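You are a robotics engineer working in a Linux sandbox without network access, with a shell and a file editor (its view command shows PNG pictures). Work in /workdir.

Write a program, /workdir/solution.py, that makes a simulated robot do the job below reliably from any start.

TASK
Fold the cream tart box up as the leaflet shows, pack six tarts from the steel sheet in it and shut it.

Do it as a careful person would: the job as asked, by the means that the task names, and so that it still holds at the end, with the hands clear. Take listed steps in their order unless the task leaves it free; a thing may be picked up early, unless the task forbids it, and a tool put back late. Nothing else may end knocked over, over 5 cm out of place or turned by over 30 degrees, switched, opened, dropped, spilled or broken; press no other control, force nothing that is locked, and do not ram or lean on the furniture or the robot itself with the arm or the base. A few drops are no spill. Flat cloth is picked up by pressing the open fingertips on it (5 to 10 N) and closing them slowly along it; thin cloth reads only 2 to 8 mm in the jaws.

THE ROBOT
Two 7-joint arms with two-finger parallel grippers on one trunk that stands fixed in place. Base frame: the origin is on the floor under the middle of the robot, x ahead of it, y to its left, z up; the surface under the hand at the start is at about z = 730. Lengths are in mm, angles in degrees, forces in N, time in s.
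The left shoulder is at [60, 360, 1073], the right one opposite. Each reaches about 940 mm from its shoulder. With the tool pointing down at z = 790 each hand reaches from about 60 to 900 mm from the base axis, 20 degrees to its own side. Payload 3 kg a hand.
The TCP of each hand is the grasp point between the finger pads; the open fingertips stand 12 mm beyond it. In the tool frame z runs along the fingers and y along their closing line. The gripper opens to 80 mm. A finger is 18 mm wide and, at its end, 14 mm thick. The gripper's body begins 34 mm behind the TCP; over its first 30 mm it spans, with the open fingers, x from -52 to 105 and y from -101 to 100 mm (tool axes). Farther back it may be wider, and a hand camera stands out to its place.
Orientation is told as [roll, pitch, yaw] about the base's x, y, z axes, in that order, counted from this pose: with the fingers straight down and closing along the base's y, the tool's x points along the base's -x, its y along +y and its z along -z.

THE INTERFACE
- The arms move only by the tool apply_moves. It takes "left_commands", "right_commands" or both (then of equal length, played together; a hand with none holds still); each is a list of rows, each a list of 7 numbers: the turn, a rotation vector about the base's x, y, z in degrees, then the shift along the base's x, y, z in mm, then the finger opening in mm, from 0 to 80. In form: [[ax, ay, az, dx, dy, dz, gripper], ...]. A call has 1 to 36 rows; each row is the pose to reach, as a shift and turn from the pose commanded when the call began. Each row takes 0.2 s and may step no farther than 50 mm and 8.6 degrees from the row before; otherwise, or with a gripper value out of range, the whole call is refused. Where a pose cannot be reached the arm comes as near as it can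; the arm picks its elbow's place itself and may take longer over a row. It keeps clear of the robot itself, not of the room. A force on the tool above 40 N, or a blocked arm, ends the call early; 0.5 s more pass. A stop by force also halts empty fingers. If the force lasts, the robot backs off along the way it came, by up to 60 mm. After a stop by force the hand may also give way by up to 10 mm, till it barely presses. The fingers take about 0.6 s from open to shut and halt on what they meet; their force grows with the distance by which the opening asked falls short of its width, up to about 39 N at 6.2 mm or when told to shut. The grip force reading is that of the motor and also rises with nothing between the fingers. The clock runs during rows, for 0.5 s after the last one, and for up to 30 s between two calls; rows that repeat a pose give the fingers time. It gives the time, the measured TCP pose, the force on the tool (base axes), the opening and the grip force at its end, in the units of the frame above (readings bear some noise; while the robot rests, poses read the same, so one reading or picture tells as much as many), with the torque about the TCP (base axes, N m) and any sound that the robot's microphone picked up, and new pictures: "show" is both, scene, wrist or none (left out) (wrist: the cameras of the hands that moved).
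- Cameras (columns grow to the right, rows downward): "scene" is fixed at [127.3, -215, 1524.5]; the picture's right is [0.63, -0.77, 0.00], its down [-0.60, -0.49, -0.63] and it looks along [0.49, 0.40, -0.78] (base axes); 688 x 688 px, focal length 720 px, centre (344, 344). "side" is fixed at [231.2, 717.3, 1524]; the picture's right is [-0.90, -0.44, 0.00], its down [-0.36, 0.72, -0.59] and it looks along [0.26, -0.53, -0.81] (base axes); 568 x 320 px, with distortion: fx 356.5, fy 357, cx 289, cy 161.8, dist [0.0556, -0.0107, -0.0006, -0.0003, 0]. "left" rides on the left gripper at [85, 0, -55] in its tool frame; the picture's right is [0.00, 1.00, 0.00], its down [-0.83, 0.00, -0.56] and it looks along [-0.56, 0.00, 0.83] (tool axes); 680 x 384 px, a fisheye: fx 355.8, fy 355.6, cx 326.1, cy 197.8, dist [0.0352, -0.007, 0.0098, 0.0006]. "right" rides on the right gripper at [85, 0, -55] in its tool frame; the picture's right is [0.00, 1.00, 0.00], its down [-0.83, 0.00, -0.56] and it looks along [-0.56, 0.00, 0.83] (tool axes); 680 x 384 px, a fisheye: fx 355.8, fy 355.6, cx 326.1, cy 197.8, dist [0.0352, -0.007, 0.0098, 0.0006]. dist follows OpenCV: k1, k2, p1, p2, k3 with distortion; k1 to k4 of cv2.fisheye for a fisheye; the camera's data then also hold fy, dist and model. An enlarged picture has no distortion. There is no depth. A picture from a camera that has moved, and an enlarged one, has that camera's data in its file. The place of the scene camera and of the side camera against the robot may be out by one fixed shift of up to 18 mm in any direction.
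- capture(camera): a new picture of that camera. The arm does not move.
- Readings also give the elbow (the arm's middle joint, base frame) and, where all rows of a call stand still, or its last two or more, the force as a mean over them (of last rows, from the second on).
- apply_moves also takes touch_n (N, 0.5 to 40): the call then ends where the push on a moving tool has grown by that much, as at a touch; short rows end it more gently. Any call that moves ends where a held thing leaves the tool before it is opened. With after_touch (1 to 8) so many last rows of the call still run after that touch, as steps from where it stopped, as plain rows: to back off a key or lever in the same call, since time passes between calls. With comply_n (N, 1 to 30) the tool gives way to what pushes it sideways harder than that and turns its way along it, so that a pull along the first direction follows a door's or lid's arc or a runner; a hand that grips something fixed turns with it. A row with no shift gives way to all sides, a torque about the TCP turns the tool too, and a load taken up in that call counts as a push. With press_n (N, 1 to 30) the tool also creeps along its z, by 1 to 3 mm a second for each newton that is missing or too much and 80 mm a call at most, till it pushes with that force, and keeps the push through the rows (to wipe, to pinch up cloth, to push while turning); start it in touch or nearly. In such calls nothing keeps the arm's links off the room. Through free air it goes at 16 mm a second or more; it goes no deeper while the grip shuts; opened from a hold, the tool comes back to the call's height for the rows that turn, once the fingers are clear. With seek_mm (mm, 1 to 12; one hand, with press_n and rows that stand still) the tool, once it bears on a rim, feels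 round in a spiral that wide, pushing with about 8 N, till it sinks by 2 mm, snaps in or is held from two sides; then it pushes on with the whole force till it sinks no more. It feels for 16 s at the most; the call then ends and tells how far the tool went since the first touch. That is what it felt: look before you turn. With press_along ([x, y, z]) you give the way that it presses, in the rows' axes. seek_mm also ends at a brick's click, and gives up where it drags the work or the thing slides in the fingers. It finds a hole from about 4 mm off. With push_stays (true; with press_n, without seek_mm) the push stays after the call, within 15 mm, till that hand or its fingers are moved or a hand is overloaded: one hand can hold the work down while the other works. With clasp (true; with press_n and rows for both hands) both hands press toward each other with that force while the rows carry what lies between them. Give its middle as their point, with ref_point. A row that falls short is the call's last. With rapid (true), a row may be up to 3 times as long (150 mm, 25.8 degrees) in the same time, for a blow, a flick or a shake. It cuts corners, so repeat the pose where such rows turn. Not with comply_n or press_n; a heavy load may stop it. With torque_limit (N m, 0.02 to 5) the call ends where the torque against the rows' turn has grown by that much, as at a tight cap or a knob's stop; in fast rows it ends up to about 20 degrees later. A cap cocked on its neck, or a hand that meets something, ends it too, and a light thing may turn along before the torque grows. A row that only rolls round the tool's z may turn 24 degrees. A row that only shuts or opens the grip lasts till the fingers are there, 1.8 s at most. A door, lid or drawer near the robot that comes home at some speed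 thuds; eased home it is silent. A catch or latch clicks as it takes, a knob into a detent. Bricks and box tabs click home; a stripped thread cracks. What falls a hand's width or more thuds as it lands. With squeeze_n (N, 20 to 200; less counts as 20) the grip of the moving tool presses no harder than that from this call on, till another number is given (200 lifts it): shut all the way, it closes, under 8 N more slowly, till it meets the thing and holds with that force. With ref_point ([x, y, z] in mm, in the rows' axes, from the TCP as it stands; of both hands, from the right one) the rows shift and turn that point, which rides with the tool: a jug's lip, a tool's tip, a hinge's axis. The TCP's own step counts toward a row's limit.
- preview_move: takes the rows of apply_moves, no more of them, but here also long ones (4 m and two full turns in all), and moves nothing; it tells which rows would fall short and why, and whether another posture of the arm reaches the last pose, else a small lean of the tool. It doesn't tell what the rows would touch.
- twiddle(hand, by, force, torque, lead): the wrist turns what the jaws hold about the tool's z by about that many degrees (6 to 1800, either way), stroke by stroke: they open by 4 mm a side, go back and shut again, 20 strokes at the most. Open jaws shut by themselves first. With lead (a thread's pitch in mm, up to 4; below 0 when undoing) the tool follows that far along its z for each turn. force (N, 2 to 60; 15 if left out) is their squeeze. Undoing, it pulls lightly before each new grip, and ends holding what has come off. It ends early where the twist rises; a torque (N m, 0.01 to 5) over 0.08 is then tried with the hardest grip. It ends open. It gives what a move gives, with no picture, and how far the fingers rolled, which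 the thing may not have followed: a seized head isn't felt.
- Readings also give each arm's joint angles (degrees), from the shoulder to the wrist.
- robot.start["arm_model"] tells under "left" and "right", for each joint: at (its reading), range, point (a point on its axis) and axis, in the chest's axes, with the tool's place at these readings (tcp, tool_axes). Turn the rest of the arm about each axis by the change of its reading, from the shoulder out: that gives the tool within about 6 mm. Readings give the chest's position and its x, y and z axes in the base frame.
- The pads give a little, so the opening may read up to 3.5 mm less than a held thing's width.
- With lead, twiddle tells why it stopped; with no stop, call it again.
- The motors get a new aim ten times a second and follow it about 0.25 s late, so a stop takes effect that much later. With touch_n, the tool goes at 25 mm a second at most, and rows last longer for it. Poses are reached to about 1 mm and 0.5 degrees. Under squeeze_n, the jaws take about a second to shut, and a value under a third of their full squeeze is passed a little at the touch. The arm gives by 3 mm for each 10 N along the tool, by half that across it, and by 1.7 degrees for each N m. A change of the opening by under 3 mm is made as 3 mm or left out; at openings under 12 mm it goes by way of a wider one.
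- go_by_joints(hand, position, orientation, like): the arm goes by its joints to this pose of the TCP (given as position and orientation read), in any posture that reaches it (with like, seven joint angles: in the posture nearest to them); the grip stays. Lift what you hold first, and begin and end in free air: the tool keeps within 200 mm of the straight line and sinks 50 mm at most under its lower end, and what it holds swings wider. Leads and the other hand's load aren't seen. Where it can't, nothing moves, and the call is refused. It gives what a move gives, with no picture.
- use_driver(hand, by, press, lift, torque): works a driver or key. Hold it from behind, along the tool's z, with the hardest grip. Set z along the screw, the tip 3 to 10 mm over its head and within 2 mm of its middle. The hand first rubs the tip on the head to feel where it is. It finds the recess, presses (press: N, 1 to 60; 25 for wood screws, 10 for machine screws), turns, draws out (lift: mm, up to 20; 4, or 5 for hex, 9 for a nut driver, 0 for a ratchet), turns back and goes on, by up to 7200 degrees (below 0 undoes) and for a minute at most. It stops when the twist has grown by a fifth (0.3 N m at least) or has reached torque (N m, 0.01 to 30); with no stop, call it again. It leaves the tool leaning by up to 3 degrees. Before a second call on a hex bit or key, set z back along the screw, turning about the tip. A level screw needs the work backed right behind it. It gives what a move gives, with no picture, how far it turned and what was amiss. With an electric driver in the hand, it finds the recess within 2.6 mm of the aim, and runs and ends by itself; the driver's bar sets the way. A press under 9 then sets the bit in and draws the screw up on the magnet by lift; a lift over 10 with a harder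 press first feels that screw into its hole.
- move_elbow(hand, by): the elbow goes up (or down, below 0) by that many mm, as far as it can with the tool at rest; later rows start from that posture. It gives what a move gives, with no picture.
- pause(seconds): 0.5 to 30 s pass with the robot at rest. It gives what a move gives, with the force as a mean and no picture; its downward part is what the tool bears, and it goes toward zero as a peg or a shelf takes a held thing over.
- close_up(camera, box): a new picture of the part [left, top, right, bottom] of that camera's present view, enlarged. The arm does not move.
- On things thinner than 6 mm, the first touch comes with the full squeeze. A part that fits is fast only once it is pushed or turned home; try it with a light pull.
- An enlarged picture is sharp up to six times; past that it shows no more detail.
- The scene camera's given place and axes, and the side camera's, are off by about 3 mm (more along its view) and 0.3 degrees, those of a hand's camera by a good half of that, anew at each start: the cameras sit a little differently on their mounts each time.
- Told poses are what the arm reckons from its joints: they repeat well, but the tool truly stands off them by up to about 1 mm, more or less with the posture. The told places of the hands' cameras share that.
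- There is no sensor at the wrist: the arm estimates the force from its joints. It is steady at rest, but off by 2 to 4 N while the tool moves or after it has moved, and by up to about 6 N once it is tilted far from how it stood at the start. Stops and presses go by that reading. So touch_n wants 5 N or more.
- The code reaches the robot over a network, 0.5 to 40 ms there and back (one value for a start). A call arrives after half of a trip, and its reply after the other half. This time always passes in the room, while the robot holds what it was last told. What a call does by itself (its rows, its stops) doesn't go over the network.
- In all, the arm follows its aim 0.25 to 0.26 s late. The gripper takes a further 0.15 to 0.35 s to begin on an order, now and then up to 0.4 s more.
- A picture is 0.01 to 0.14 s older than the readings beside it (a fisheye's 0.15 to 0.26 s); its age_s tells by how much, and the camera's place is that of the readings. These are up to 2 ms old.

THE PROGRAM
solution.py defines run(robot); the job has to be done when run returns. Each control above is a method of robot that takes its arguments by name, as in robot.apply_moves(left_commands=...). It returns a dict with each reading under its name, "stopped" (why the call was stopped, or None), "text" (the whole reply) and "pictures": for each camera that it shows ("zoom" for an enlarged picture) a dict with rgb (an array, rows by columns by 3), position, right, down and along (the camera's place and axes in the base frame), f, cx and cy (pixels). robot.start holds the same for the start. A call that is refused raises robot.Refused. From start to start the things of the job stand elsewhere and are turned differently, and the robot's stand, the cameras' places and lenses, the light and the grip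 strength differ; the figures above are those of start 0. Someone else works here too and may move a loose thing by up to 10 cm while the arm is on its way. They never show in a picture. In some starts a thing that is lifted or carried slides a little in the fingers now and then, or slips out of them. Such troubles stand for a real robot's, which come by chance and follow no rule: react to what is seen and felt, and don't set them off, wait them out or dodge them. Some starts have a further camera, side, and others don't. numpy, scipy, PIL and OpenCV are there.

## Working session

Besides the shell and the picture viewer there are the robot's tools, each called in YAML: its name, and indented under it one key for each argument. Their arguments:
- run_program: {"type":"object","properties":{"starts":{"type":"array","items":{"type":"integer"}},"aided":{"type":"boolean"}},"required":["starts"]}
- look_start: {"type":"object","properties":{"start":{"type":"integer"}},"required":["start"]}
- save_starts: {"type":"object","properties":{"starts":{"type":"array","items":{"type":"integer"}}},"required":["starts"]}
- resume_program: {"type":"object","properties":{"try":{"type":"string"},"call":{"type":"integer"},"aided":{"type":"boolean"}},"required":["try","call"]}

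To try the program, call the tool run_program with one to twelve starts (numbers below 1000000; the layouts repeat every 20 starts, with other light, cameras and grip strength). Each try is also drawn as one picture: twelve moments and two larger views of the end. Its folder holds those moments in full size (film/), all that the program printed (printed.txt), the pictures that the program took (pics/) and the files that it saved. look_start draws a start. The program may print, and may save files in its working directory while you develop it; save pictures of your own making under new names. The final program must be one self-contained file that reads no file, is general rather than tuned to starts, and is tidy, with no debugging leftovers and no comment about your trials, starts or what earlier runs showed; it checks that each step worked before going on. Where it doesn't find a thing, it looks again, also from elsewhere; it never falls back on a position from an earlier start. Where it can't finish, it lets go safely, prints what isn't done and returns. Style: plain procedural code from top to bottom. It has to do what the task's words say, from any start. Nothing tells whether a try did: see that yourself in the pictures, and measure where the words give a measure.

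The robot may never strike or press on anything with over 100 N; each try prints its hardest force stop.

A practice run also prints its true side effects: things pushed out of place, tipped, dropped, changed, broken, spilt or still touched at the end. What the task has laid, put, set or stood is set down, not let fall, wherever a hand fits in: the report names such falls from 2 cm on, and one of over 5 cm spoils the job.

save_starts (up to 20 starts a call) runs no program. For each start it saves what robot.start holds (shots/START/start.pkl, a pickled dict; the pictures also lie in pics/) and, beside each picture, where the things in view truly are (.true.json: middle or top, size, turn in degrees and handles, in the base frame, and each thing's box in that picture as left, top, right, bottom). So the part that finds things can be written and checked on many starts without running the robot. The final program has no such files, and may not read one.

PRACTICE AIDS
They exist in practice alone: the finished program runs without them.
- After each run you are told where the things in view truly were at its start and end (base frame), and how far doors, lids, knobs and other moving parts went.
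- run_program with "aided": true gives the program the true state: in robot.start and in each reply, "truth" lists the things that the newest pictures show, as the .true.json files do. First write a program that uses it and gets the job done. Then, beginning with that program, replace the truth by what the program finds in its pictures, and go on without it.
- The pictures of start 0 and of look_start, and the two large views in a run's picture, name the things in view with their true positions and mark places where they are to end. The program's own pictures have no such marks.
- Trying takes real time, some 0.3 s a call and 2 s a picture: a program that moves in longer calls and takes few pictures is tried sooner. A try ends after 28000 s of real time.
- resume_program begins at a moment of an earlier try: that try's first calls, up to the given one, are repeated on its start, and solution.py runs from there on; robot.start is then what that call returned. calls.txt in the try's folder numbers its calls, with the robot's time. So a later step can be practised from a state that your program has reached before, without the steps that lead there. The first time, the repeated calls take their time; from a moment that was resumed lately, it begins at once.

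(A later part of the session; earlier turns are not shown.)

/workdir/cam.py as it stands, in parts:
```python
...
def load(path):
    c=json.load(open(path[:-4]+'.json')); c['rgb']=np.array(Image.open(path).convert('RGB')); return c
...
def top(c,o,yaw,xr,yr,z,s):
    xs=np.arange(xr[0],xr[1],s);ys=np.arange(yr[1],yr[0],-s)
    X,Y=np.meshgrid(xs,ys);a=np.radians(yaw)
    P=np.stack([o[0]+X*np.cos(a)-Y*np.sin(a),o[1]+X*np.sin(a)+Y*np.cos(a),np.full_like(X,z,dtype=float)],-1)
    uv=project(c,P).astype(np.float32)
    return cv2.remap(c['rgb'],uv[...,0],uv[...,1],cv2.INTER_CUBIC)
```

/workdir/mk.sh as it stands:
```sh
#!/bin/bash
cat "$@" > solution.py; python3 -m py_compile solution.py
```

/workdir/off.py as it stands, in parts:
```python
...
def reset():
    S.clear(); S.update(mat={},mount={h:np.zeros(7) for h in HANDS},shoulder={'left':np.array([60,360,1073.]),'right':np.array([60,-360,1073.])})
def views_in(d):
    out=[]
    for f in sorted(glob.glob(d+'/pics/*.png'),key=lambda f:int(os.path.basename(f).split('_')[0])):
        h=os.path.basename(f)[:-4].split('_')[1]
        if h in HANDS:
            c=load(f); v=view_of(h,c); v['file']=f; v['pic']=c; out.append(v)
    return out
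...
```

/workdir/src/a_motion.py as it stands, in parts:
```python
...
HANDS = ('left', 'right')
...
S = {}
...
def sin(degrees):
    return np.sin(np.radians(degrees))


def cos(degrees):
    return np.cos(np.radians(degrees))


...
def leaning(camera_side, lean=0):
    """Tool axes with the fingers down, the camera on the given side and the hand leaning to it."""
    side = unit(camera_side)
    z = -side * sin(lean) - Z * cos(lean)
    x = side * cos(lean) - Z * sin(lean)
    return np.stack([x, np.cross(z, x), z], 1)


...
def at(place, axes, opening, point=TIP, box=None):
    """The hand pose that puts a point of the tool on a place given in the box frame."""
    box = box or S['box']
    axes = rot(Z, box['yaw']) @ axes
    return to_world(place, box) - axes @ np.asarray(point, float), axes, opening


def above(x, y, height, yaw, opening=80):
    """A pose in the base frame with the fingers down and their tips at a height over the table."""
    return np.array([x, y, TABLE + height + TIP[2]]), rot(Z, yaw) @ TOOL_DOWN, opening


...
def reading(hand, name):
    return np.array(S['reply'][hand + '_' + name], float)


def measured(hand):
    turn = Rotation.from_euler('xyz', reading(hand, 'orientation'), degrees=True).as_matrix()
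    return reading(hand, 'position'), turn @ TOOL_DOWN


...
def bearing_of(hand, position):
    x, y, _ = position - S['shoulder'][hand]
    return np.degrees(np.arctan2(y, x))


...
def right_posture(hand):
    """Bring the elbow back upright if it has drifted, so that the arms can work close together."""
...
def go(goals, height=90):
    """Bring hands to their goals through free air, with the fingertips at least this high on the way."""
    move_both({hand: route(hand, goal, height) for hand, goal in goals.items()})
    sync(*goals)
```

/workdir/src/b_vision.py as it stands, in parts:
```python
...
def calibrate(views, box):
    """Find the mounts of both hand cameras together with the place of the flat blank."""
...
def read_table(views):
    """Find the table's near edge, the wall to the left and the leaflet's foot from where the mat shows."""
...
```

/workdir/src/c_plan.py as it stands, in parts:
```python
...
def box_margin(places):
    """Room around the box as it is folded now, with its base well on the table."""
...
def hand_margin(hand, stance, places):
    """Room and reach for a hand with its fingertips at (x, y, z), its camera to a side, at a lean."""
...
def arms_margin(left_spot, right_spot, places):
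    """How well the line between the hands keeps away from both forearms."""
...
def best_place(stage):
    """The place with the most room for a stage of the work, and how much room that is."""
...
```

View /workdir/start0/pics/000_scene.png

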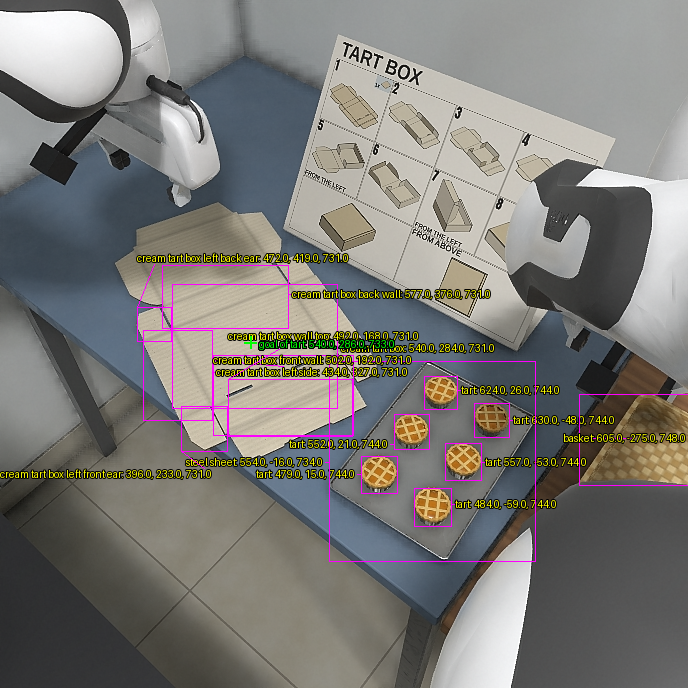

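```bash
cd /workdir; for i in 17 18 19 20 21 22 23 24 25; do echo "--- e$i"; cut -c1-330 old/e$i.py; done; ls runs | tail -30 | tr '\n' ' '
```

```text
--- e17
def run(robot):
    init(robot); S['F']=frame()
    move(right=[(np.array([480,-150,900.]),R0,80)])
    drag2((435,245),-32)
    go(left=at([-45,150,130],lean([-1,0,0],0),80),right=at([146,-200,130],lean([1,0,0],0),60))
    posture('left');posture('right')
    f=arcpose([91.5,-10,0],[1,0,0],[1,0,0],60)
    move(left=[at([-45,0,75],lean([-1,0,0],0),80)],right=[f(0,50,0,75)])
    pin('left',(-45,0),[-1,0,0],press=8)
    ratchet('right',[91.5,-10,0],[1,0,0],[1,0,0],45,60,58,'right side')
    up('left'); reframe(); park('left')
    go(right=at([40,-150,130],lean([0,-1,0],0),80)); posture('right')
    compass('right',[91.5,-20,0],[1,0,0],[0,-1,0],45,35,25,158); reframe()
    edgelift('right',[-91.5,-55,0],[-1,0,0],[0,-1,0]); reframe()
    compass('right',[-91.5,-20,0],[-1,0,0],[0,-1,0],45,35,25,158); reframe()
--- e18
def run(robot):
    init(robot); truth0(); S['only']=['front wall','wall top','inner wall','left side','right side','left front ear','right front ear']
    W='right'; Z=[0,-80,20]; sh=lambda d,g=0:shifted(W,BR(np.eye(3))@np.array(d,float),g)
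    mv(W,[sh([0,0,0])]*5,squeeze_n=200); rp('full',W,Z)
    mv(W,[sh([0,-5,0])],mm=1.5); rp('push',W,Z)
    mv(W,[sh([0,0,4])],mm=1.5); rp('lift',W,Z)
    mv(W,[sh([0,0,3])],mm=1.5); rp('lift',W,Z)
    mv(W,[sh([0,5,0])],mm=1.5); rp('unpush',W,Z)
    mv(W,[sh([0,0,-7])],mm=1.5); rp('down',W,Z)
    mv(W,[sh([0,0,0],30)]*4); rp('open',W,Z)
    mv(W,[sh([0,0,70],30)],mm=15); rp('free',W,Z)
--- e19
def slide(goal,press,G,cams,g=0,mm=14,dg=4.5,chunk=4):
    P=lambda z:{h:at([*G[h],z],lean(cams[h],0),g) for h in G}
    go(**P(60)); move(**{h:[p] for h,p in P(TH+4).items()},mm=15); move(**{h:[p] for h,p in P(TH-press).items()},mm=1.8)
    print('down',force('left'),force('right'))
    W={h:[] for h in G}
    for o1,y1 in goal:
        o0=S['F'][0]; y0=psi(); o1=np.array([*o1,730.])
        n=int(max(np.linalg.norm(o1-o0)/mm,abs(y1-y0)/dg))+1
        for i in range(1,n+1):
            S['F']=(o0+(o1-o0)*i/n,rot(UP,y0+(y1-y0)*i/n))
            for h,p in P(TH-press).items(): W[h].append(p)
    for i in range(0,len(W['left']),chunk):
        r=move(**{h:w[i:i+chunk] for h,w in W.items()}); print(' ',force('left'),perr('left'),force('right'),perr('right'),(r['stopped'] or '')[:40])
        if r['stopped']: break
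    move(**{h:[shifted(h,[0,0,8]),shifted(h,[0,0,16]),shifted(h,[0,0,50]),shifted(h,[0,0,90])] for h in G})
    truthF()
def run(robot):
    init(robot); S['F']=frame()
    move(right=[(np.array([480,-150,900.]),R0,80)])
    slide([((495,285),10),((495,285),30)],3,{'left':(118,100),'right':(-40,-158)},{'left':Y,'right':-Y},mm=7,dg=2,chunk=3)
    slide([((495,275),70)],3,{'left':(68,140),'right':(-68,-156)},{'left':X,'right':-X},mm=7,dg=2,chunk=7)
    slide([((495,275),30)],3,{'left':(68,140),'right':(-68,-156)},{'left':X,'right':-X},mm=14,dg=4,chunk=20)
    slide([((495,275),70)],2,{'left':(118,100),'right':(-118,-103)},{'left':X,'right':-X},mm=7,dg=2,chunk=30)
--- e20
def run(robot):
    init(robot); truth0(); S['only']=['left lid wing','right lid wing','lid flap','lid','back wall']
    fold('left',[86.6,205,0],X,37,(-58,205),155,g=36,dbg=True,hold=12)
    truthF()
    fold('right',[-86.6,205,0],-X,37,(58,205),155,g=36,dbg=True,hold=12)
    truthF()
--- e21
def run(robot):
    init(robot); truth0(); S['only']=['left lid wing','right lid wing','lid flap','lid','back wall']
    W,P='left','right'; u=X; C=np.array([86.6,205,0]); L=37; g=36; pinxy=(-58,205)
    def f(pu,z,ln): return at(C+u*pu+UP*z,lean(u,ln),g,(-9,0,12))
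    def pr(t):
        p,R=measured(W); print(t,'inner',(local(p+R@[-9,0,12])-C).round(2),'F',S['F'][1].T@force(W),'T',S['F'][1].T@np.array(S['r'][W+'_ft_torque'])*10,'do',oerr(W),'pinF',S['F'][1].T@force(P),(S['r']['stopped'] or '')[:30])
    np.set_printoptions(precision=2)
    move(**{P:[at([*pinxy,75],lean(-u,0),80)],W:[f(L+4,75,0)]}); pr('above')
    sync(P); sync(W); press_pin(P,pinxy,-u)
    mv(W,[f(L+4,4,0)],mm=15); pr('z4'); mv(W,[f(L+4,-1.5,0)],mm=2); pr('z-1.5'); z0=tip(W)[2]
    mv(W,[f(L+4,z0+.6,0)]); pr('hover')
    for d in (2.3,.7,-1,-3,-5,-7,-9):
        mv(W,[f(L+d,z0+.6,0)]); pr('d%.1f'%d)
    for z in (1.5,2.5,4,6):
        mv(W,[f(L-9,z0+z,0)]); pr('z%.1f'%z)
    rp('end',W,C)
--- e22
def run(robot):
    init(robot); truth0(); S['only']=['left lid wing','right lid wing','lid flap','lid','back wall','left back ear','right back ear']
    fold('left',[86.6,205,0],X,37,(-58,205),155,g=36,dbg=False,hold=12)
    truthF()
    go(right=(np.array([450,-50,880.]),R0,80))
    go(left=at([200,100,130],lean(Y,0),36)); posture('left')
    carry('left',(92,-10),Y,[((560,200),80),((500,185),45),((480,170),0)])
    go(left=at([0,330,130],lean(Y,0),60)); posture('left')
    go(right=at([0,0,130],lean(-Y,0),80)); posture('right')
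    fold('left',[0,264.5,0],Y,36.5,(0,145),170,g=60,dbg=False,hold=12,pin2=(0,102),pl=8)
    truthF()
    backwall()
--- e23
def run(robot):
    init(robot); truth0(); S['only']=['lid flap','lid','back wall']
    shut()
--- e24
def run(robot):
    init(robot); truth0(); S['only']=['lid flap','lid','back wall']
    backwall()
    go(left=at([0,330,200],lean(Y,0),60))
    tarts([36,36,35,35,34,33])
    go(right=at([0,-76,110],lean(-Y,35),60)); mv('right',[at([0,-76,58],lean(-Y,35),60)],mm=15)
    zoom(B([0,-100,100]),300); zoom(B([0,-100,100]),300,'side')
--- e25
def run(robot):
    init(robot); truth0(); h='right'
    p,R,g=S['cmd'][h]
    for g in (44.5,41.3,38.1,38.1,35,35,35,48):
        r=mv(h,[(p,R,g)],show='wrist'); print(g,gap(h),gf(h),r['time'],force(h),r['stopped'])
    robot.close_up(camera='right',box=[230,200,430,384])
039_start6 040_start6 041_start6 042_start6 043_start6 044_start6 045_start6 046_start6 047_start6 048_start6 049_start6 050_start6 051_start6 052_start6 053_start6 054_start6 055_start6 056_start6 057_start6 058_start6 059_start6 060_start6 061_start6 062_start6 063_start20 063_start21 063_start24 063_start25 063_start27 063_start33 
```

```bash
cd /workdir; time python3 t3.py; cat cam.py; ls shots shots/* | head -40 | tr '\n' ' '
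```

```text
  h 20 10 [1.97 2.3 ] 3.6822842703559577  h 23 10 [ 1.55 -0.66] 2.210174982445632
 20 390.0 832.0 [752. 196.   2.] 0.2 contra 0.005
    walls [487. 264.  57.] -7 22 3 0.1 0.1
    wings [637. 342.  90.] 28 16 13 0.0 0.1
    lid [469. 159.   2.] 15 23 16 0.1 0.2
  h 20 14 [1.89 2.11] 2.794478540880664  h 23 14 [ 1.68 -0.96] 2.154186393856488
 21 290.0 832.0 [672. 384.  -2.] 0.2 contra 0.011
    walls [414. 345.  64.] -7 8 12 0.1 0.1
    wings [555. 360.  85.] 30 15 31 0.0 0.1
    lid [399. 189.   3.] 30 22 33 0.1 0.1
  h 20 13 [1.49 1.78] 2.574787731063117  h 23 13 [ 1.63 -1.19] 2.6205416676395172
 24 290.0 572.0 [644. 288.   2.] 0.2 contra 0.079
    walls [390. 138.  50.] -9 12 8 0.0 0.1
    wings [540.  84.  85.] 21 16 21 0.0 0.1
    lid [486. 111.  16.] 30 18 24 0.0 0.1
  h 20 13 [1.47 2.57] 2.174577605194168  h 23 13 [ 0.73 -0.42] 1.7773702418825839
 25 238.0 721.6 [608. 308.  -6.] 0.2 contra 0.000
    walls [356. 240.  39.] -23 11 29 0.1 0.1
    wings [527. 381.  84.] 10 18 10 0.0 0.1
    lid [422. 177.   7.] 30 23 14 0.1 0.1
  h 20 13 [2.08 5.53] 4.03246586954451  h 23 13 [1.57 2.5 ] 5.1296284411164335
 27 290.0 680.0 [736. -12.  10.] 0.2 contra 0.053
    walls [453. 243.  59.] 21 14 15 0.1 0.1
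    wings [558. 243.  80.] 30 12 60 0.0 0.1
    lid [540. 117.  27.] 31 14 35 0.1 0.1
  h 20 7 [1.42 3.08] 5.077725004404642  h 23 6 [ 0.82 -0.55] 1.4325495052209938
 33 238.0 676.0 [720.  32.   2.] 0.2 contra 0.000
    walls [452. 240.  59.] 22 12 11 0.1 0.1
    wings [533. 213.  68.] 30 9 67 0.0 0.1
    lid [542. 114.  27.] 32 11 48 0.1 0.1
import numpy as np, cv2, json, pickle
from PIL import Image
def load(path):
    c=json.load(open(path[:-4]+'.json')); c['rgb']=np.array(Image.open(path).convert('RGB')); return c
def project(c,P):
    d=np.asarray(P,float)-np.asarray(c['position'])
    x=d@np.asarray(c['right']);y=d@np.asarray(c['down']);z=d@np.asarray(c['along'])
    k=c.get('dist')
    if c.get('model')=='fisheye':
        r=np.hypot(x,y)+1e-9;t=np.arctan2(r,z);t2=t*t
        s=t*(1+t2*(k[0]+t2*(k[1]+t2*(k[2]+t2*k[3]))))/r
        u,v=x*s,y*s
    else:
        zz=np.where(z>1,z,1e-3);u,v=x/zz,y/zz
        if k is not None:
            r2=np.minimum(u*u+v*v,2.5);s=1+r2*(k[0]+r2*(k[1]+r2*k[4]))
            u,v=u*s+2*k[2]*u*v+k[3]*(r2+2*u*u),v*s+k[2]*(r2+2*v*v)+2*k[3]*u*v
    return np.stack([c['cx']+c['f']*u,c['cy']+c.get('fy',c['f'])*v],-1)
def top(c,o,yaw,xr,yr,z,s):
    xs=np.arange(xr[0],xr[1],s);ys=np.arange(yr[1],yr[0],-s)
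    X,Y=np.meshgrid(xs,ys);a=np.radians(yaw)
    P=np.stack([o[0]+X*np.cos(a)-Y*np.sin(a),o[1]+X*np.sin(a)+Y*np.cos(a),np.full_like(X,z,dtype=float)],-1)
    uv=project(c,P).astype(np.float32)
    return cv2.remap(c['rgb'],uv[...,0],uv[...,1],cv2.INTER_CUBIC)
shots: 0 1 10 11 12 13 14 15 16 17 18 19 2 3 4 5 6 7 8 9  shots/0: pics start.pkl  shots/1: pics start.pkl  shots/10: pics start.pkl  shots/11: pics start.pkl  shots/12: pics /workdir/t3.py:6: RuntimeWarning: All-NaN slice encountered
  im=cv2.resize(np.nan_to_num(np.nanmedian(ims,0)).astype(np.uint8),None,fx=2,fy=2)

real	0m10.874s
user	0m11.888s
sys	0m0.662s
```

View /workdir/pics/m.png

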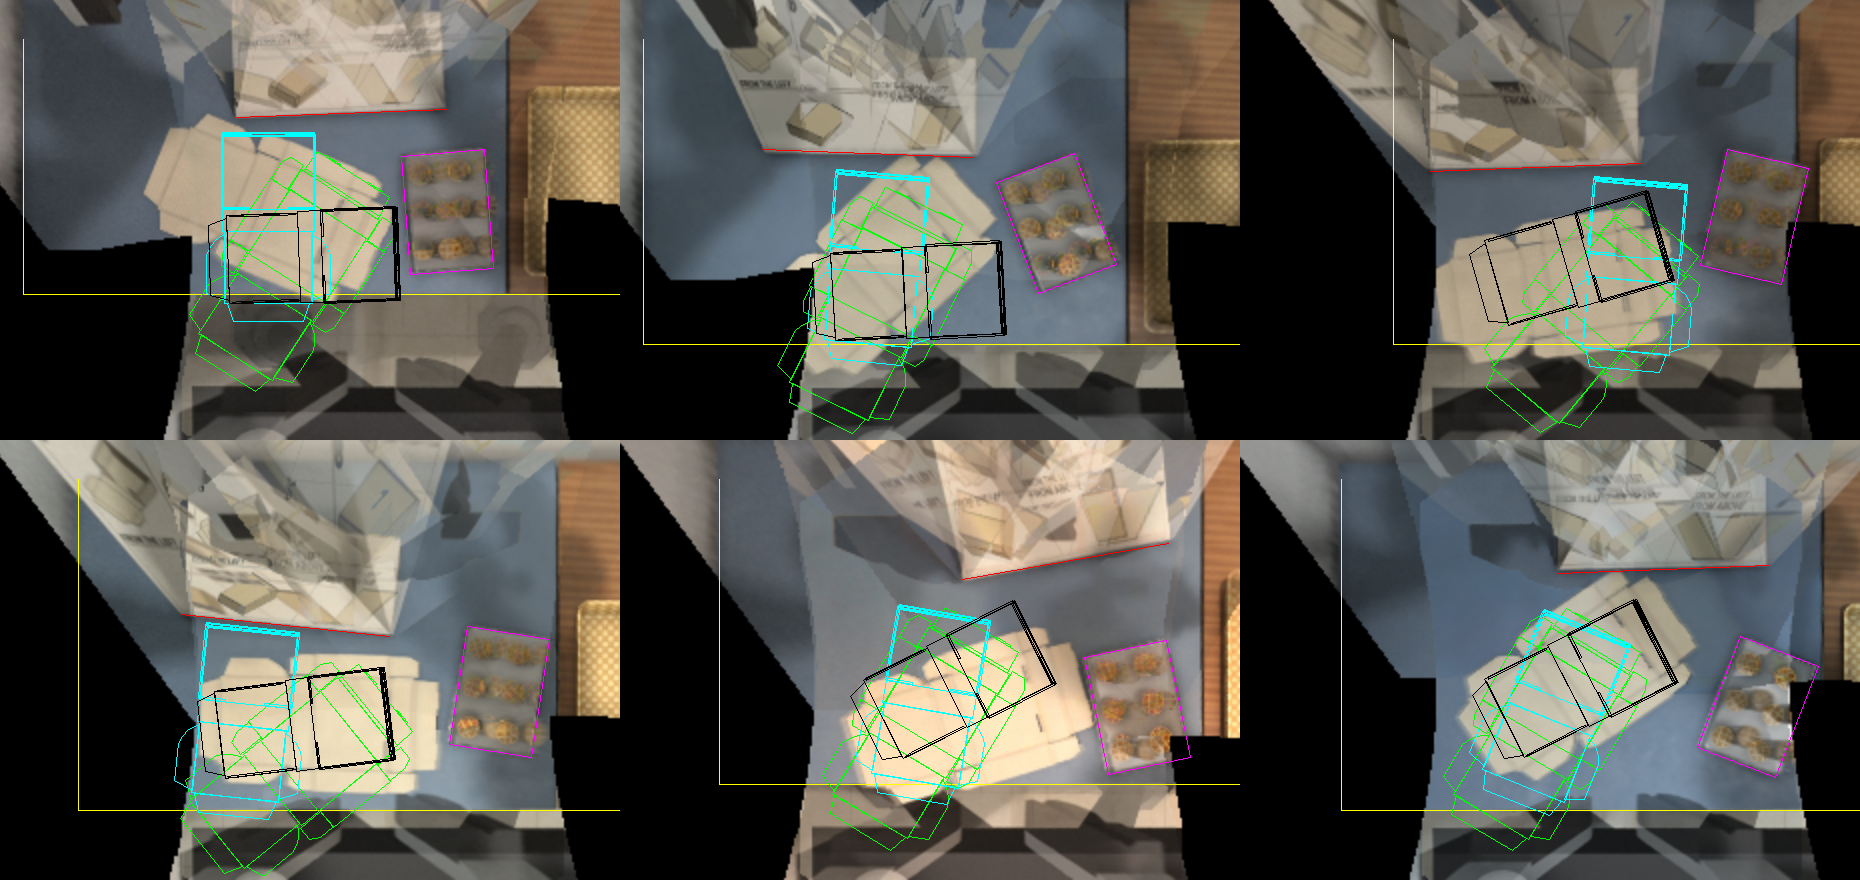

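```bash
cd /workdir; python3 - <<'E'
import json,glob
for s in range(20):
    T={}
    for f in sorted(glob.glob(f'shots/{s}/pics/*.true.json')):
        d=json.load(open(f))
        d=d if isinstance(d,list) else d.get('things',d)
        for t in d:
            T.setdefault(t['name'],t)
    if s==0: print(T.keys()); print(T['cream tart box']); print(T.get('steel sheet'))
    b=T.get('cream tart box'); sh=T.get('steel sheet')
    print(s,b and (b['centre'][:2],b['yaw']),sh and (sh['centre'][:2],sh['yaw']),[(k,v['centre']) for k,v in T.items() if not k.startswith('cream') and k not in('tart','steel sheet') and 'centre' in v])
E
```

```text
dict_keys(['cream tart box', 'tart', 'cream tart box inside', 'basket', 'steel sheet', 'cream tart box left side', 'cream tart box left back ear', 'cream tart box left front ear', 'cream tart box back wall', 'cream tart box front wall', 'cream tart box wall top'])
{'name': 'cream tart box', 'centre': [540.0, 284.0, 731.0], 'size': [183.0, 153.0, 3.0], 'yaw': -22.0, 'tilt': 0, 'foot_top_z': [730.0, 733.0], 'box': [212, 27, 395, 212]}
{'name': 'steel sheet', 'centre': [554.0, -16.0, 734.0], 'size': [165.0, 235.0, 8.0], 'yaw': -86.0, 'tilt': 0, 'foot_top_z': [730.0, 738.0], 'box': [-4, 42, 160, 226]}
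0 ([540.0, 284.0], -22.0) ([554.0, -16.0], -86.0) [('basket', [605.0, -275.0, 748.0])]
1 ([488.0, 308.0], 43.0) None [('basket', [505.0, -275.0, 748.0]), ('leaflet', [765.0, 374.0, 863.0])]
2 ([468.0, 257.0], -9.0) None []
3 ([471.0, 222.0], -12.0) ([398.0, -71.0], 93.0) [('basket', [455.0, -325.0, 748.0]), ('leaflet', [774.0, 266.0, 863.0])]
4 ([412.0, 183.0], 9.0) ([545.0, -149.0], 77.0) [('basket', [505.0, -375.0, 748.0]), ('leaflet', [738.0, 290.0, 863.0])]
5 ([411.0, 174.0], -2.0) ([475.0, -119.0], 81.0) [('leaflet', [703.0, 292.0, 863.0]), ('basket', [455.0, -375.0, 748.0])]
6 ([495.0, 252.0], 2.0) ([574.0, -66.0], 82.0) [('basket', [555.0, -325.0, 748.0]), ('leaflet', [848.0, 227.0, 863.0])]
7 ([440.0, 117.0], 17.0) ([445.0, -155.0], -78.0) [('basket', [505.0, -425.0, 748.0])]
8 ([452.0, 268.0], 6.0) ([443.0, -71.0], -96.0) [('basket', [505.0, -325.0, 748.0])]
9 ([487.0, 224.0], 27.0) None [('leaflet', [766.0, 275.0, 863.0])]
10 ([468.0, 238.0], 32.0) ([468.0, -64.0], 108.0) [('basket', [455.0, -325.0, 748.0])]
11 ([600.0, 180.0], 7.0) ([561.0, -102.0], -88.0) [('basket', [555.0, -375.0, 748.0])]
12 ([513.0, 264.0], -26.0) None []
13 ([538.0, 154.0], 34.0) None [('leaflet', [817.0, 35.0, 863.0]), ('basket', [455.0, -425.0, 748.0])]
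14 ([545.0, 260.0], -30.0) ([636.0, -47.0], -106.0) [('basket', [605.0, -325.0, 748.0])]
15 ([402.0, 233.0], -4.0) None [('leaflet', [726.0, 234.0, 863.0]), ('basket', [455.0, -375.0, 748.0])]
16 ([480.0, 106.0], 11.0) None []
17 ([511.0, 65.0], 25.0) None []
18 ([543.0, 277.0], 11.0) ([609.0, -75.0], -14.0) [('basket', [555.0, -325.0, 748.0])]
19 ([542.0, 249.0], 26.0) None []
```

```bash
cd /workdir; cat > t4.py <<'E'
exec(open('off.py').read())
import pickle
L={}
for s in (20,21,24,25,27,33):
    reset(); V=views_in(f'runs/063_start{s}')[:-1]
    TT=json.load(open(f'runs/063_start{s}/snap1.json'))['truth']
    T=[t for t in json.load(open(f'runs/063_start{s}/snap0.json'))['truth'] if t['name']=='cream tart box'][0]
    b=fit(V,dict(x=T['centre'][0],y=T['centre'][1],yaw=T['yaw']))[0]; S['box']=b=calibrate(V,b)
    tr=np.array([t['centre'][:2] for t in TT if t['name']=='tart'])
    S['sheet']=cv2.minAreaRect(tr.astype(np.float32)); read_table(V[:4])
    L[s]={k:S[k] for k in ('box','sheet','edge','wall','leaflet')}
    p,m=best_place('walls'); P=p[None]
    c=[('box',box_margin(P)[0])]+[((h,st[0]),hand_margin(h,st,P)[0]) for h in HANDS for st in STAGES['walls'][h]]+[('arms',arms_margin((62,0),(-62,0),P)[0])]
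    print(s,p,[(k,round(float(v))) for k,v in sorted(c,key=lambda kv:kv[1])[:4]])
pickle.dump(L,open('layouts.pkl','wb'))
E
python3 t4.py; ls runs/063_start25/pics runs/063_start25/film | tr '\n' ' '; python3 -c "
from PIL import Image
import glob
fs=sorted(glob.glob('runs/063_start25/pics/*.png'))
ims=[Image.open(f).convert('RGB').resize((680,384)) for f in fs if 'left' in f or 'right' in f][:6]
W=Image.new('RGB',(680*3,384*2))
for i,m in enumerate(ims): W.paste(m,(680*(i%3),384*(i//3)))
W.save('pics/m.png')"
```

```text
20 [487. 264.  57.] [(('left', (125, -130, 14)), -7), (('left', (64, 150, 0)), -6), (('right', (-68, -218, 5)), 0), (('right', (-125, -130, 14)), 3)]
21 [414. 345.  64.] [(('left', (125, -130, 14)), -7), ('arms', -6), (('right', (-18, -190, 0)), -6), (('left', (64, 150, 0)), -5)]
24 [390. 138.  50.] [(('left', (125, -130, 14)), -9), (('right', (-68, -218, 5)), -9), (('right', (-150, 0, 0)), -8), (('left', (64, 150, 0)), -8)]
25 [356. 240.  39.] [('arms', -23), (('left', (125, -130, 14)), -22), (('left', (64, 150, 0)), -21), (('right', (-150, 0, 0)), -11)]
27 [453. 243.  59.] [(('right', (-18, -190, 0)), 21), (('left', (125, -130, 14)), 22), ('arms', 23), (('left', (64, 150, 0)), 23)]
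33 [452. 240.  59.] [(('left', (64, 150, 0)), 22), ('arms', 24), (('right', (-18, -190, 0)), 24), (('left', (125, -130, 14)), 25)]
runs/063_start25/film: 00_0s.png 01_0s.png 02_5s.png 03_5s.png 04_11s.png 05_11s.png 06_17s.png 07_17s.png 08_30s.png 09_30s.png 10_33s.png 11_33s.png  runs/063_start25/pics: 000_left.json 000_left.png 000_right.json 000_right.png 000_scene.json 000_scene.png 000_side.json 000_side.png 002_left.json 002_left.png 003_right.json 003_right.png 008_left.json 008_left.png 011_left.json 011_left.png 014_right.json 014_right.png 018_right.json 018_right.png 
```

View /workdir/pics/m.png

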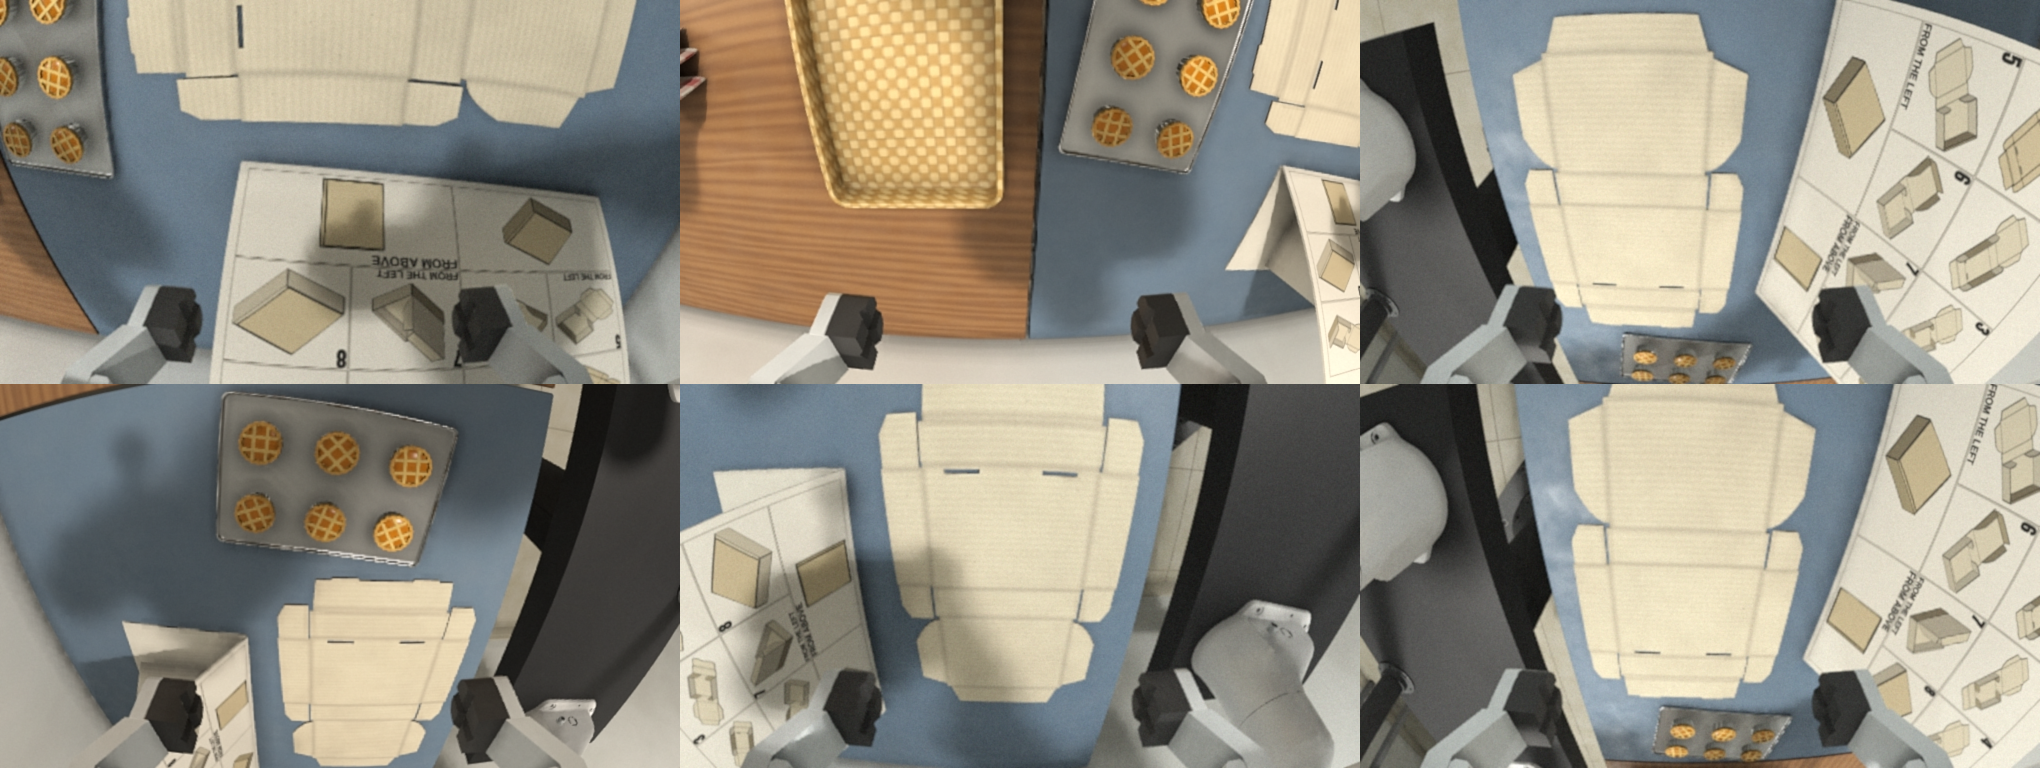

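```bash
cd /workdir; cat > t5.py <<'E'
from cam import *
import glob
ims=[]
d='runs/063_start25/pics/'
for z in (740,700):
  row=[]
  for f in ('000_scene','000_side','002_left','008_left','011_left','014_right'):
    c=load(d+f+'.png'); print(f,np.round(c['position']))
    im=top(c,(0,0),0,(0,300),(-200,700),z,1.0).copy()
    im=np.clip(255*(im/255.)**0.55,0,255).astype(np.uint8)
    for x in (100,150,200): im[::12,x]=(255,0,0)
    row.append(im)
  ims.append(np.hstack(row))
Image.fromarray(ims[0]).save('pics/m.png')
E
python3 t5.py
```

```text
000_scene [-152. -314. 1421.]
000_side [ 806. -439. 1419.]
002_left [ 479.  506. 1086.]
008_left [ 4.120e+02 -1.000e+00  1.086e+03]
011_left [ 412.  470. 1087.]
014_right [ 412.  -21. 1087.]
000_scene [-152. -314. 1421.]
000_side [ 806. -439. 1419.]
002_left [ 479.  506. 1086.]
008_left [ 4.120e+02 -1.000e+00  1.086e+03]
011_left [ 412.  470. 1087.]
014_right [ 412.  -21. 1087.]
```

View /workdir/pics/m.png

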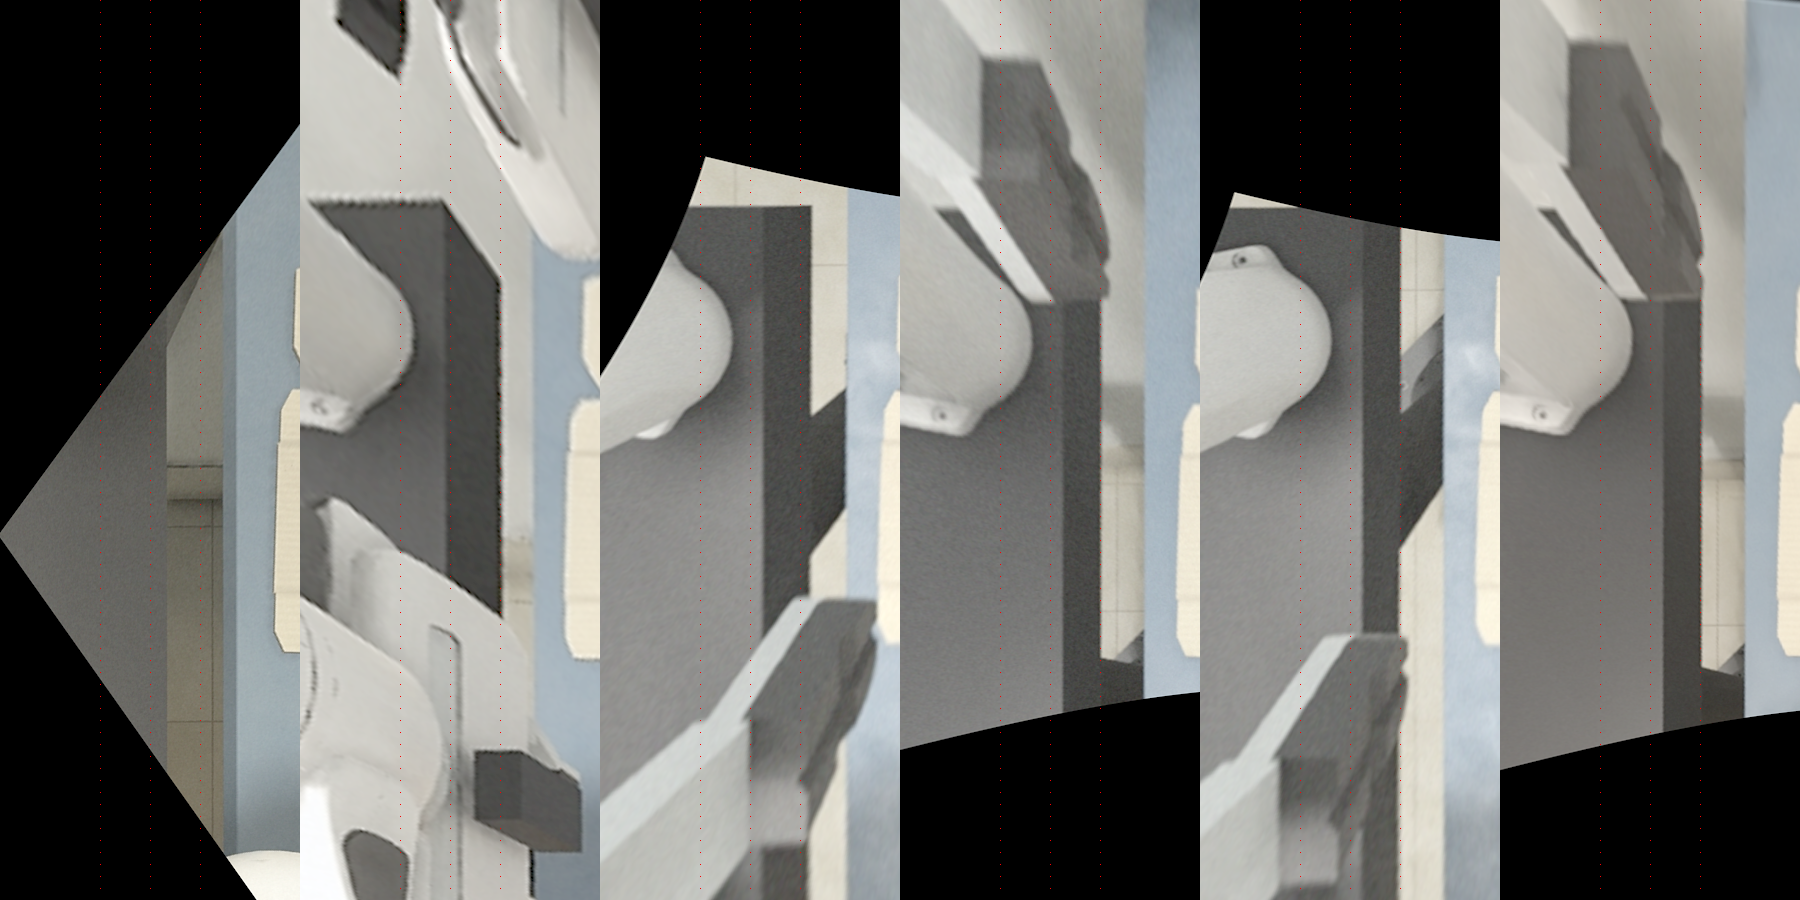

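```bash
cd /workdir; grep -l preview old/*.py; for f in $(grep -l preview old/e*.py); do echo "--- $f"; cut -c1-260 $f; done; grep -l "fall short\|falls short\|short by" runs/*/printed.txt | head -20; grep -h -m3 "short" runs/0[2-4]*/printed.txt | cut -c1-420 | head -12
```

```text
old/e14.py
old/lib2.py
--- old/e14.py
def run(robot):
    init(robot); S['F']=frame()
    move(right=[(np.array([420,-150,900.]),R0,80)])
    move(left=[(np.array([480,400,900.]),R0,80)])
    for cy in (252,):
      for px in (-30,-60):
        S['F']=(np.array([495,cy,730.]),np.eye(3))
        u=[1,0,0]; f=arcpose([91.5,0,0],u,u,60)
        r=preview(right=route('right',at([px,0,0],lean([-1,0,0],0),80),860),left=route('left',f(0,50),860))
        print(cy,px,r)
    go(left=f(0,50,0,30))
    print(S['r']['text'])
    go(right=at([-30,0,30],lean([-1,0,0],0),80))
    print(S['r']['text'])
runs/009_start8/printed.txt
runs/030_start6/printed.txt
runs/032_start6/printed.txt
runs/033_start6/printed.txt
runs/034_start6/printed.txt
runs/037_start6/printed.txt
runs/041_start6/printed.txt
runs/043_start6/printed.txt
runs/050_start6/printed.txt
runs/052_start6/printed.txt
runs/063_start20/printed.txt
runs/063_start33/printed.txt
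252 -30 {'stopped': None, 'text': 'left hand would fall short: row 3, 4 (row 3: joint 1, 7 at its end (1 is at the shoulder); short by 21.0 mm and 82.0 degrees; another posture of the arm reaches the last pose)', 'left hand would fall short': 'row 3, 4 (row 3: joint 1, 7 at its end (1 is at the shoulder); short by 21.0 mm and 82.0 degrees; another posture of the arm reaches the last pose)', 'truth': [{'name': 'cream 
252 -60 {'stopped': None, 'text': 'left hand would fall short: row 2, 3, 4 (row 2: the arm would meet the other arm; short by 7.0 mm and 6.0 degrees; another posture of the arm reaches the last pose)\nright hand would fall short: row 2 (row 2: the arm would meet the other arm; short by 21.0 mm and 0.0 degrees; another posture of the arm reaches the last pose)', 'left hand would fall short': 'row 2, 3, 4 (row 2: the a
right hand out of reach, approached as far as the arm can: row 9 (row 9: the arm would meet the other arm; short by 26.0 mm and 0.0 degrees)
RESYNC left [56.8 31.6 20.3] None ['left hand out of reach, approached as far as the arm can: row 4 (row 4: the arm would meet the other arm; short by 33.0 mm and 5.0 degrees)']
RESYNC right [ 0.1 -0.1 13.1] None ['right hand out of reach, approached as far as the arm can: row 5 (row 5: the arm would meet the other arm; short by 13.0 mm and 0.0 degrees)']
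RESYNC right [ 0.2 -0.1 22. ] None ['right hand out of reach, approached as far as the arm can: row 4 (row 4: the arm would meet the other arm; short by 3.0 mm and 0.0 degrees)']
   125 [  8   8   9 163  -9   9  26] [  21   85   71   51  -74   78 -111] [132.3 -10.2  70.4]  ['m would meet the other arm; short by 4.0 mm and 0.0 degrees)']
RESYNC left [ 1.  -0.7 54.2] None ['left hand out of reach, approached as far as the arm can: row 2 (row 2: the arm would meet the other arm; short by 12.0 mm and 0.0 degrees)']
RESYNC left [ 0.4 -0.6 43.8] None ['left hand out of reach, approached as far as the arm can: row 10 (row 10: the arm would meet the other arm; short by 4.0 mm and 0.0 degrees)']
RESYNC left [ 0.5 -0.7 49.8] None ['left hand out of reach, approached as far as the arm can: row 1 (row 1: the arm would meet the other arm; short by 45.0 mm and 0.0 degrees)']
RESYNC right [  0.   -0.2 -48.2] None ['right hand out of reach, approached as far as the arm can: row 2 (row 2: the arm would meet the other arm; short by 13.0 mm and 0.0 degrees)']
RESYNC right [-11.5  -1.1  13.2] None ['right hand out of reach, approached as far as the arm can: row 9 (row 9: the arm would meet the other arm; short by 4.0 mm and 0.0 degrees)']
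```

```bash
cd /workdir; cat > src/t_guard.py <<'E'
def run(robot):
    import re
    S.update(robot=robot, reply=robot.start, aim={}, arms=robot.start['arm_model'], chest=np.array(robot.start['chest position']))
    S['shoulder']={h:np.array(S['arms'][h]['point'][0])+S['chest'] for h in HANDS}
    for h in HANDS: S['aim'][h]=measured(h)+(80,)
    def preview(W):
        n=max(len(v) for v in W.values()); args={}
        for h,P in W.items():
            P=P+[P[-1]]*(n-len(P)); p0,r0,_=S['aim'][h]
            args[h+'_commands']=[np.r_[Rotation.from_matrix(R@r0.T).as_rotvec(degrees=True),p-p0,g].tolist() for p,R,g in P]
        t=robot.preview_move(**args)['text']
        m=re.findall(r'(left|right) hand would fall short.*?\(row (\d+): (.*?); short',t)
        return sorted((int(r),h,w) for h,r,w in m)
    go({'left':above(480,300,290,-145),'right':above(400,-150,290,35)},270)
    for h in HANDS: right_posture(h); print(reading(h,'joint angles').round())
    for (lx,ly,ll,rl) in ((450,270,0,0),(450,270,0,15),(530,290,15,0),(380,330,0,15)):
        b=bearing_of('left',np.array([lx,ly,0])); e=np.array([cos(b),sin(b),0]); n=np.array([sin(b),-cos(b),0]); u=np.array([cos(30),sin(30),0])
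        S['box']=dict(x=0,y=0,yaw=0)
        L=at((lx,ly,0),leaning(u,ll),80); out=[]
        for a in (0,60,100,140,180,220):
            lats=np.arange(340,20,-12)
            R=[at(np.array([lx,ly,0])-a*e+l*n,leaning(-u,rl),60) for l in lats]
            m=preview({'left':[L]*2,'right':R[:1]+R})
            out.append('%d:%s'%(a,'%d%s%s'%(lats[max(0,m[0][0]-2)],m[0][1][0],'' if 'other arm' in m[0][2] else m[0][2][:25]) if m else 'ok'))
        print((lx,ly,ll,rl),'b %.0f'%b,out)
E
./mk.sh src/a_motion.py src/t_guard.py
```

```text
(no output)
```

run_program:
  starts: [25]
  aided: true

```text
start 25: the program ran to its end; ended at 8 s after 27 calls; force stops 0; side effects: none; picture: runs/064_start25/film.png
truly, at the start (base frame, mm): cream tart box middle [411.0, 174.0, 731.0], turned -2.0 degrees; tart middle [553.0, -94.0, 744.0], turned -74.0 degrees; cream tart box inside top [412.0, 176.0, 733.0], turned -2.0 degrees; tart middle [409.0, -72.0, 744.0], turned 26.0 degrees; tart middle [397.0, -145.0, 744.0], turned 1.0 degrees; tart middle [470.0, -156.0, 744.0], turned -49.0 degrees; tart middle [481.0, -83.0, 744.0], turned -24.0 degrees; tart middle [542.0, -167.0, 744.0], turned -99.0 degrees; cream tart box right side middle [526.0, 171.0, 731.0], turned to 0.0 degrees (shut 90.0, open 0.0); cream tart box right back ear middle [528.0, 270.0, 731.0], turned to 0.0 degrees (shut 90.0, open 0.0); cream tart box right front ear middle [522.0, 69.0, 731.0], turned to -0.0 degrees (shut 90.0, open 0.0); leaflet middle [703.0, 292.0, 863.0], turned -96.0 degrees; cream tart box back wall middle [414.0, 274.0, 731.0], turned to -0.0 degrees (shut 90.0, open 0.0); cream tart box front wall middle [409.0, 75.0, 731.0], turned to -0.0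 degrees (shut 90.0, open 0.0); cream tart box wall top middle [408.0, 49.0, 731.0], turned to -0.0 degrees (shut 90.0, open 0.0); basket middle [455.0, -375.0, 748.0], turned -90.0 degrees
truly, at the end (base frame, mm): cream tart box middle [411.0, 174.0, 731.0], turned -2.0 degrees; tart middle [553.0, -94.0, 744.0], turned -74.0 degrees; cream tart box inside top [412.0, 176.0, 733.0], turned -2.0 degrees; tart middle [409.0, -72.0, 744.0], turned 26.0 degrees; tart middle [397.0, -145.0, 744.0], turned 1.0 degrees; tart middle [470.0, -156.0, 744.0], turned -49.0 degrees; tart middle [481.0, -83.0, 744.0], turned -24.0 degrees; tart middle [542.0, -167.0, 744.0], turned -99.0 degrees; cream tart box right back ear middle [528.0, 270.0, 731.0], turned to 0.0 degrees (shut 90.0, open 0.0); leaflet middle [703.0, 292.0, 863.0], turned -96.0 degrees; cream tart box back wall middle [414.0, 274.0, 731.0], turned to -0.0 degrees (shut 90.0, open 0.0); steel sheet middle [475.0, -119.0, 734.0], turned 81.0 degrees; cream tart box right lid wing middle [521.0, 367.0, 731.0], turned to 0.0 degrees (shut 90.0, open 0.0); cream tart box lid middle [417.0, 368.0, 731.0], turned to 0.0 degrees (shut 90.0, open 0.0); cream tart box right side middle [526.0, 171.0, 731.0], turned to 0.0 degrees (shut 90.0, open 0.0); cream tart box lid flap middle [420.0, 457.0, 731.0], turned to 0.0 degrees (shut 90.0, open 0.0)
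truly, parts that move: cream tart box right side turns from 90 (shut) to 0 (open) degrees: 0 at the start, 0 to 0 on the way, 0 at the end; cream tart box right back ear turns from 90 (shut) to 0 (open) degrees: 0 at the start, 0 to 0 on the way, 0 at the end; cream tart box right front ear turns from 90 (shut) to 0 (open) degrees: -0 at the start, -0 to -0 on the way, -0 at the end; cream tart box back wall turns from 90 (shut) to 0 (open) degrees: -0 at the start, -0 to -0 on the way, -0 at the end; cream tart box front wall turns from 90 (shut) to 0 (open) degrees: -0 at the start, -0 to -0 on the way, -0 at the end; cream tart box wall top turns from 90 (shut) to 0 (open) degrees: -0 at the start, -0 to -0 on the way, -0 at the end; cream tart box right lid wing turns from 90 (shut) to 0 (open) degrees: 0 at the start, 0 to 0 on the way, 0 at the end; cream tart box lid turns from 90 (shut) to 0 (open) degrees: 0 at the start, 0 to 0 on the way, 0 at the end
[   9.  -19.   -1.  145.   -0.   54. -136.]
[ 31. -23.   1. 149.   0.  54.  -3.]
(450, 270, 0, 0) b -13 ['0:124r', '60:160r', '100:172r', '140:160r', '180:124r', '220:340rthe arm would meet the ro']
(450, 270, 0, 15) b -13 ['0:124r', '60:124r', '100:124r', '140:76r', '180:340rthe arm would meet the ro', '220:340rthe arm would meet the ro']
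(530, 290, 15, 0) b -8 ['0:148r', '60:148r', '100:112r', '140:ok', '180:ok', '220:ok']
(380, 330, 0, 15) b -5 ['0:136r', '60:136r', '100:124r', '140:100r', '180:340rthe arm would meet the ro', '220:340rthe arm would meet the ro']
```

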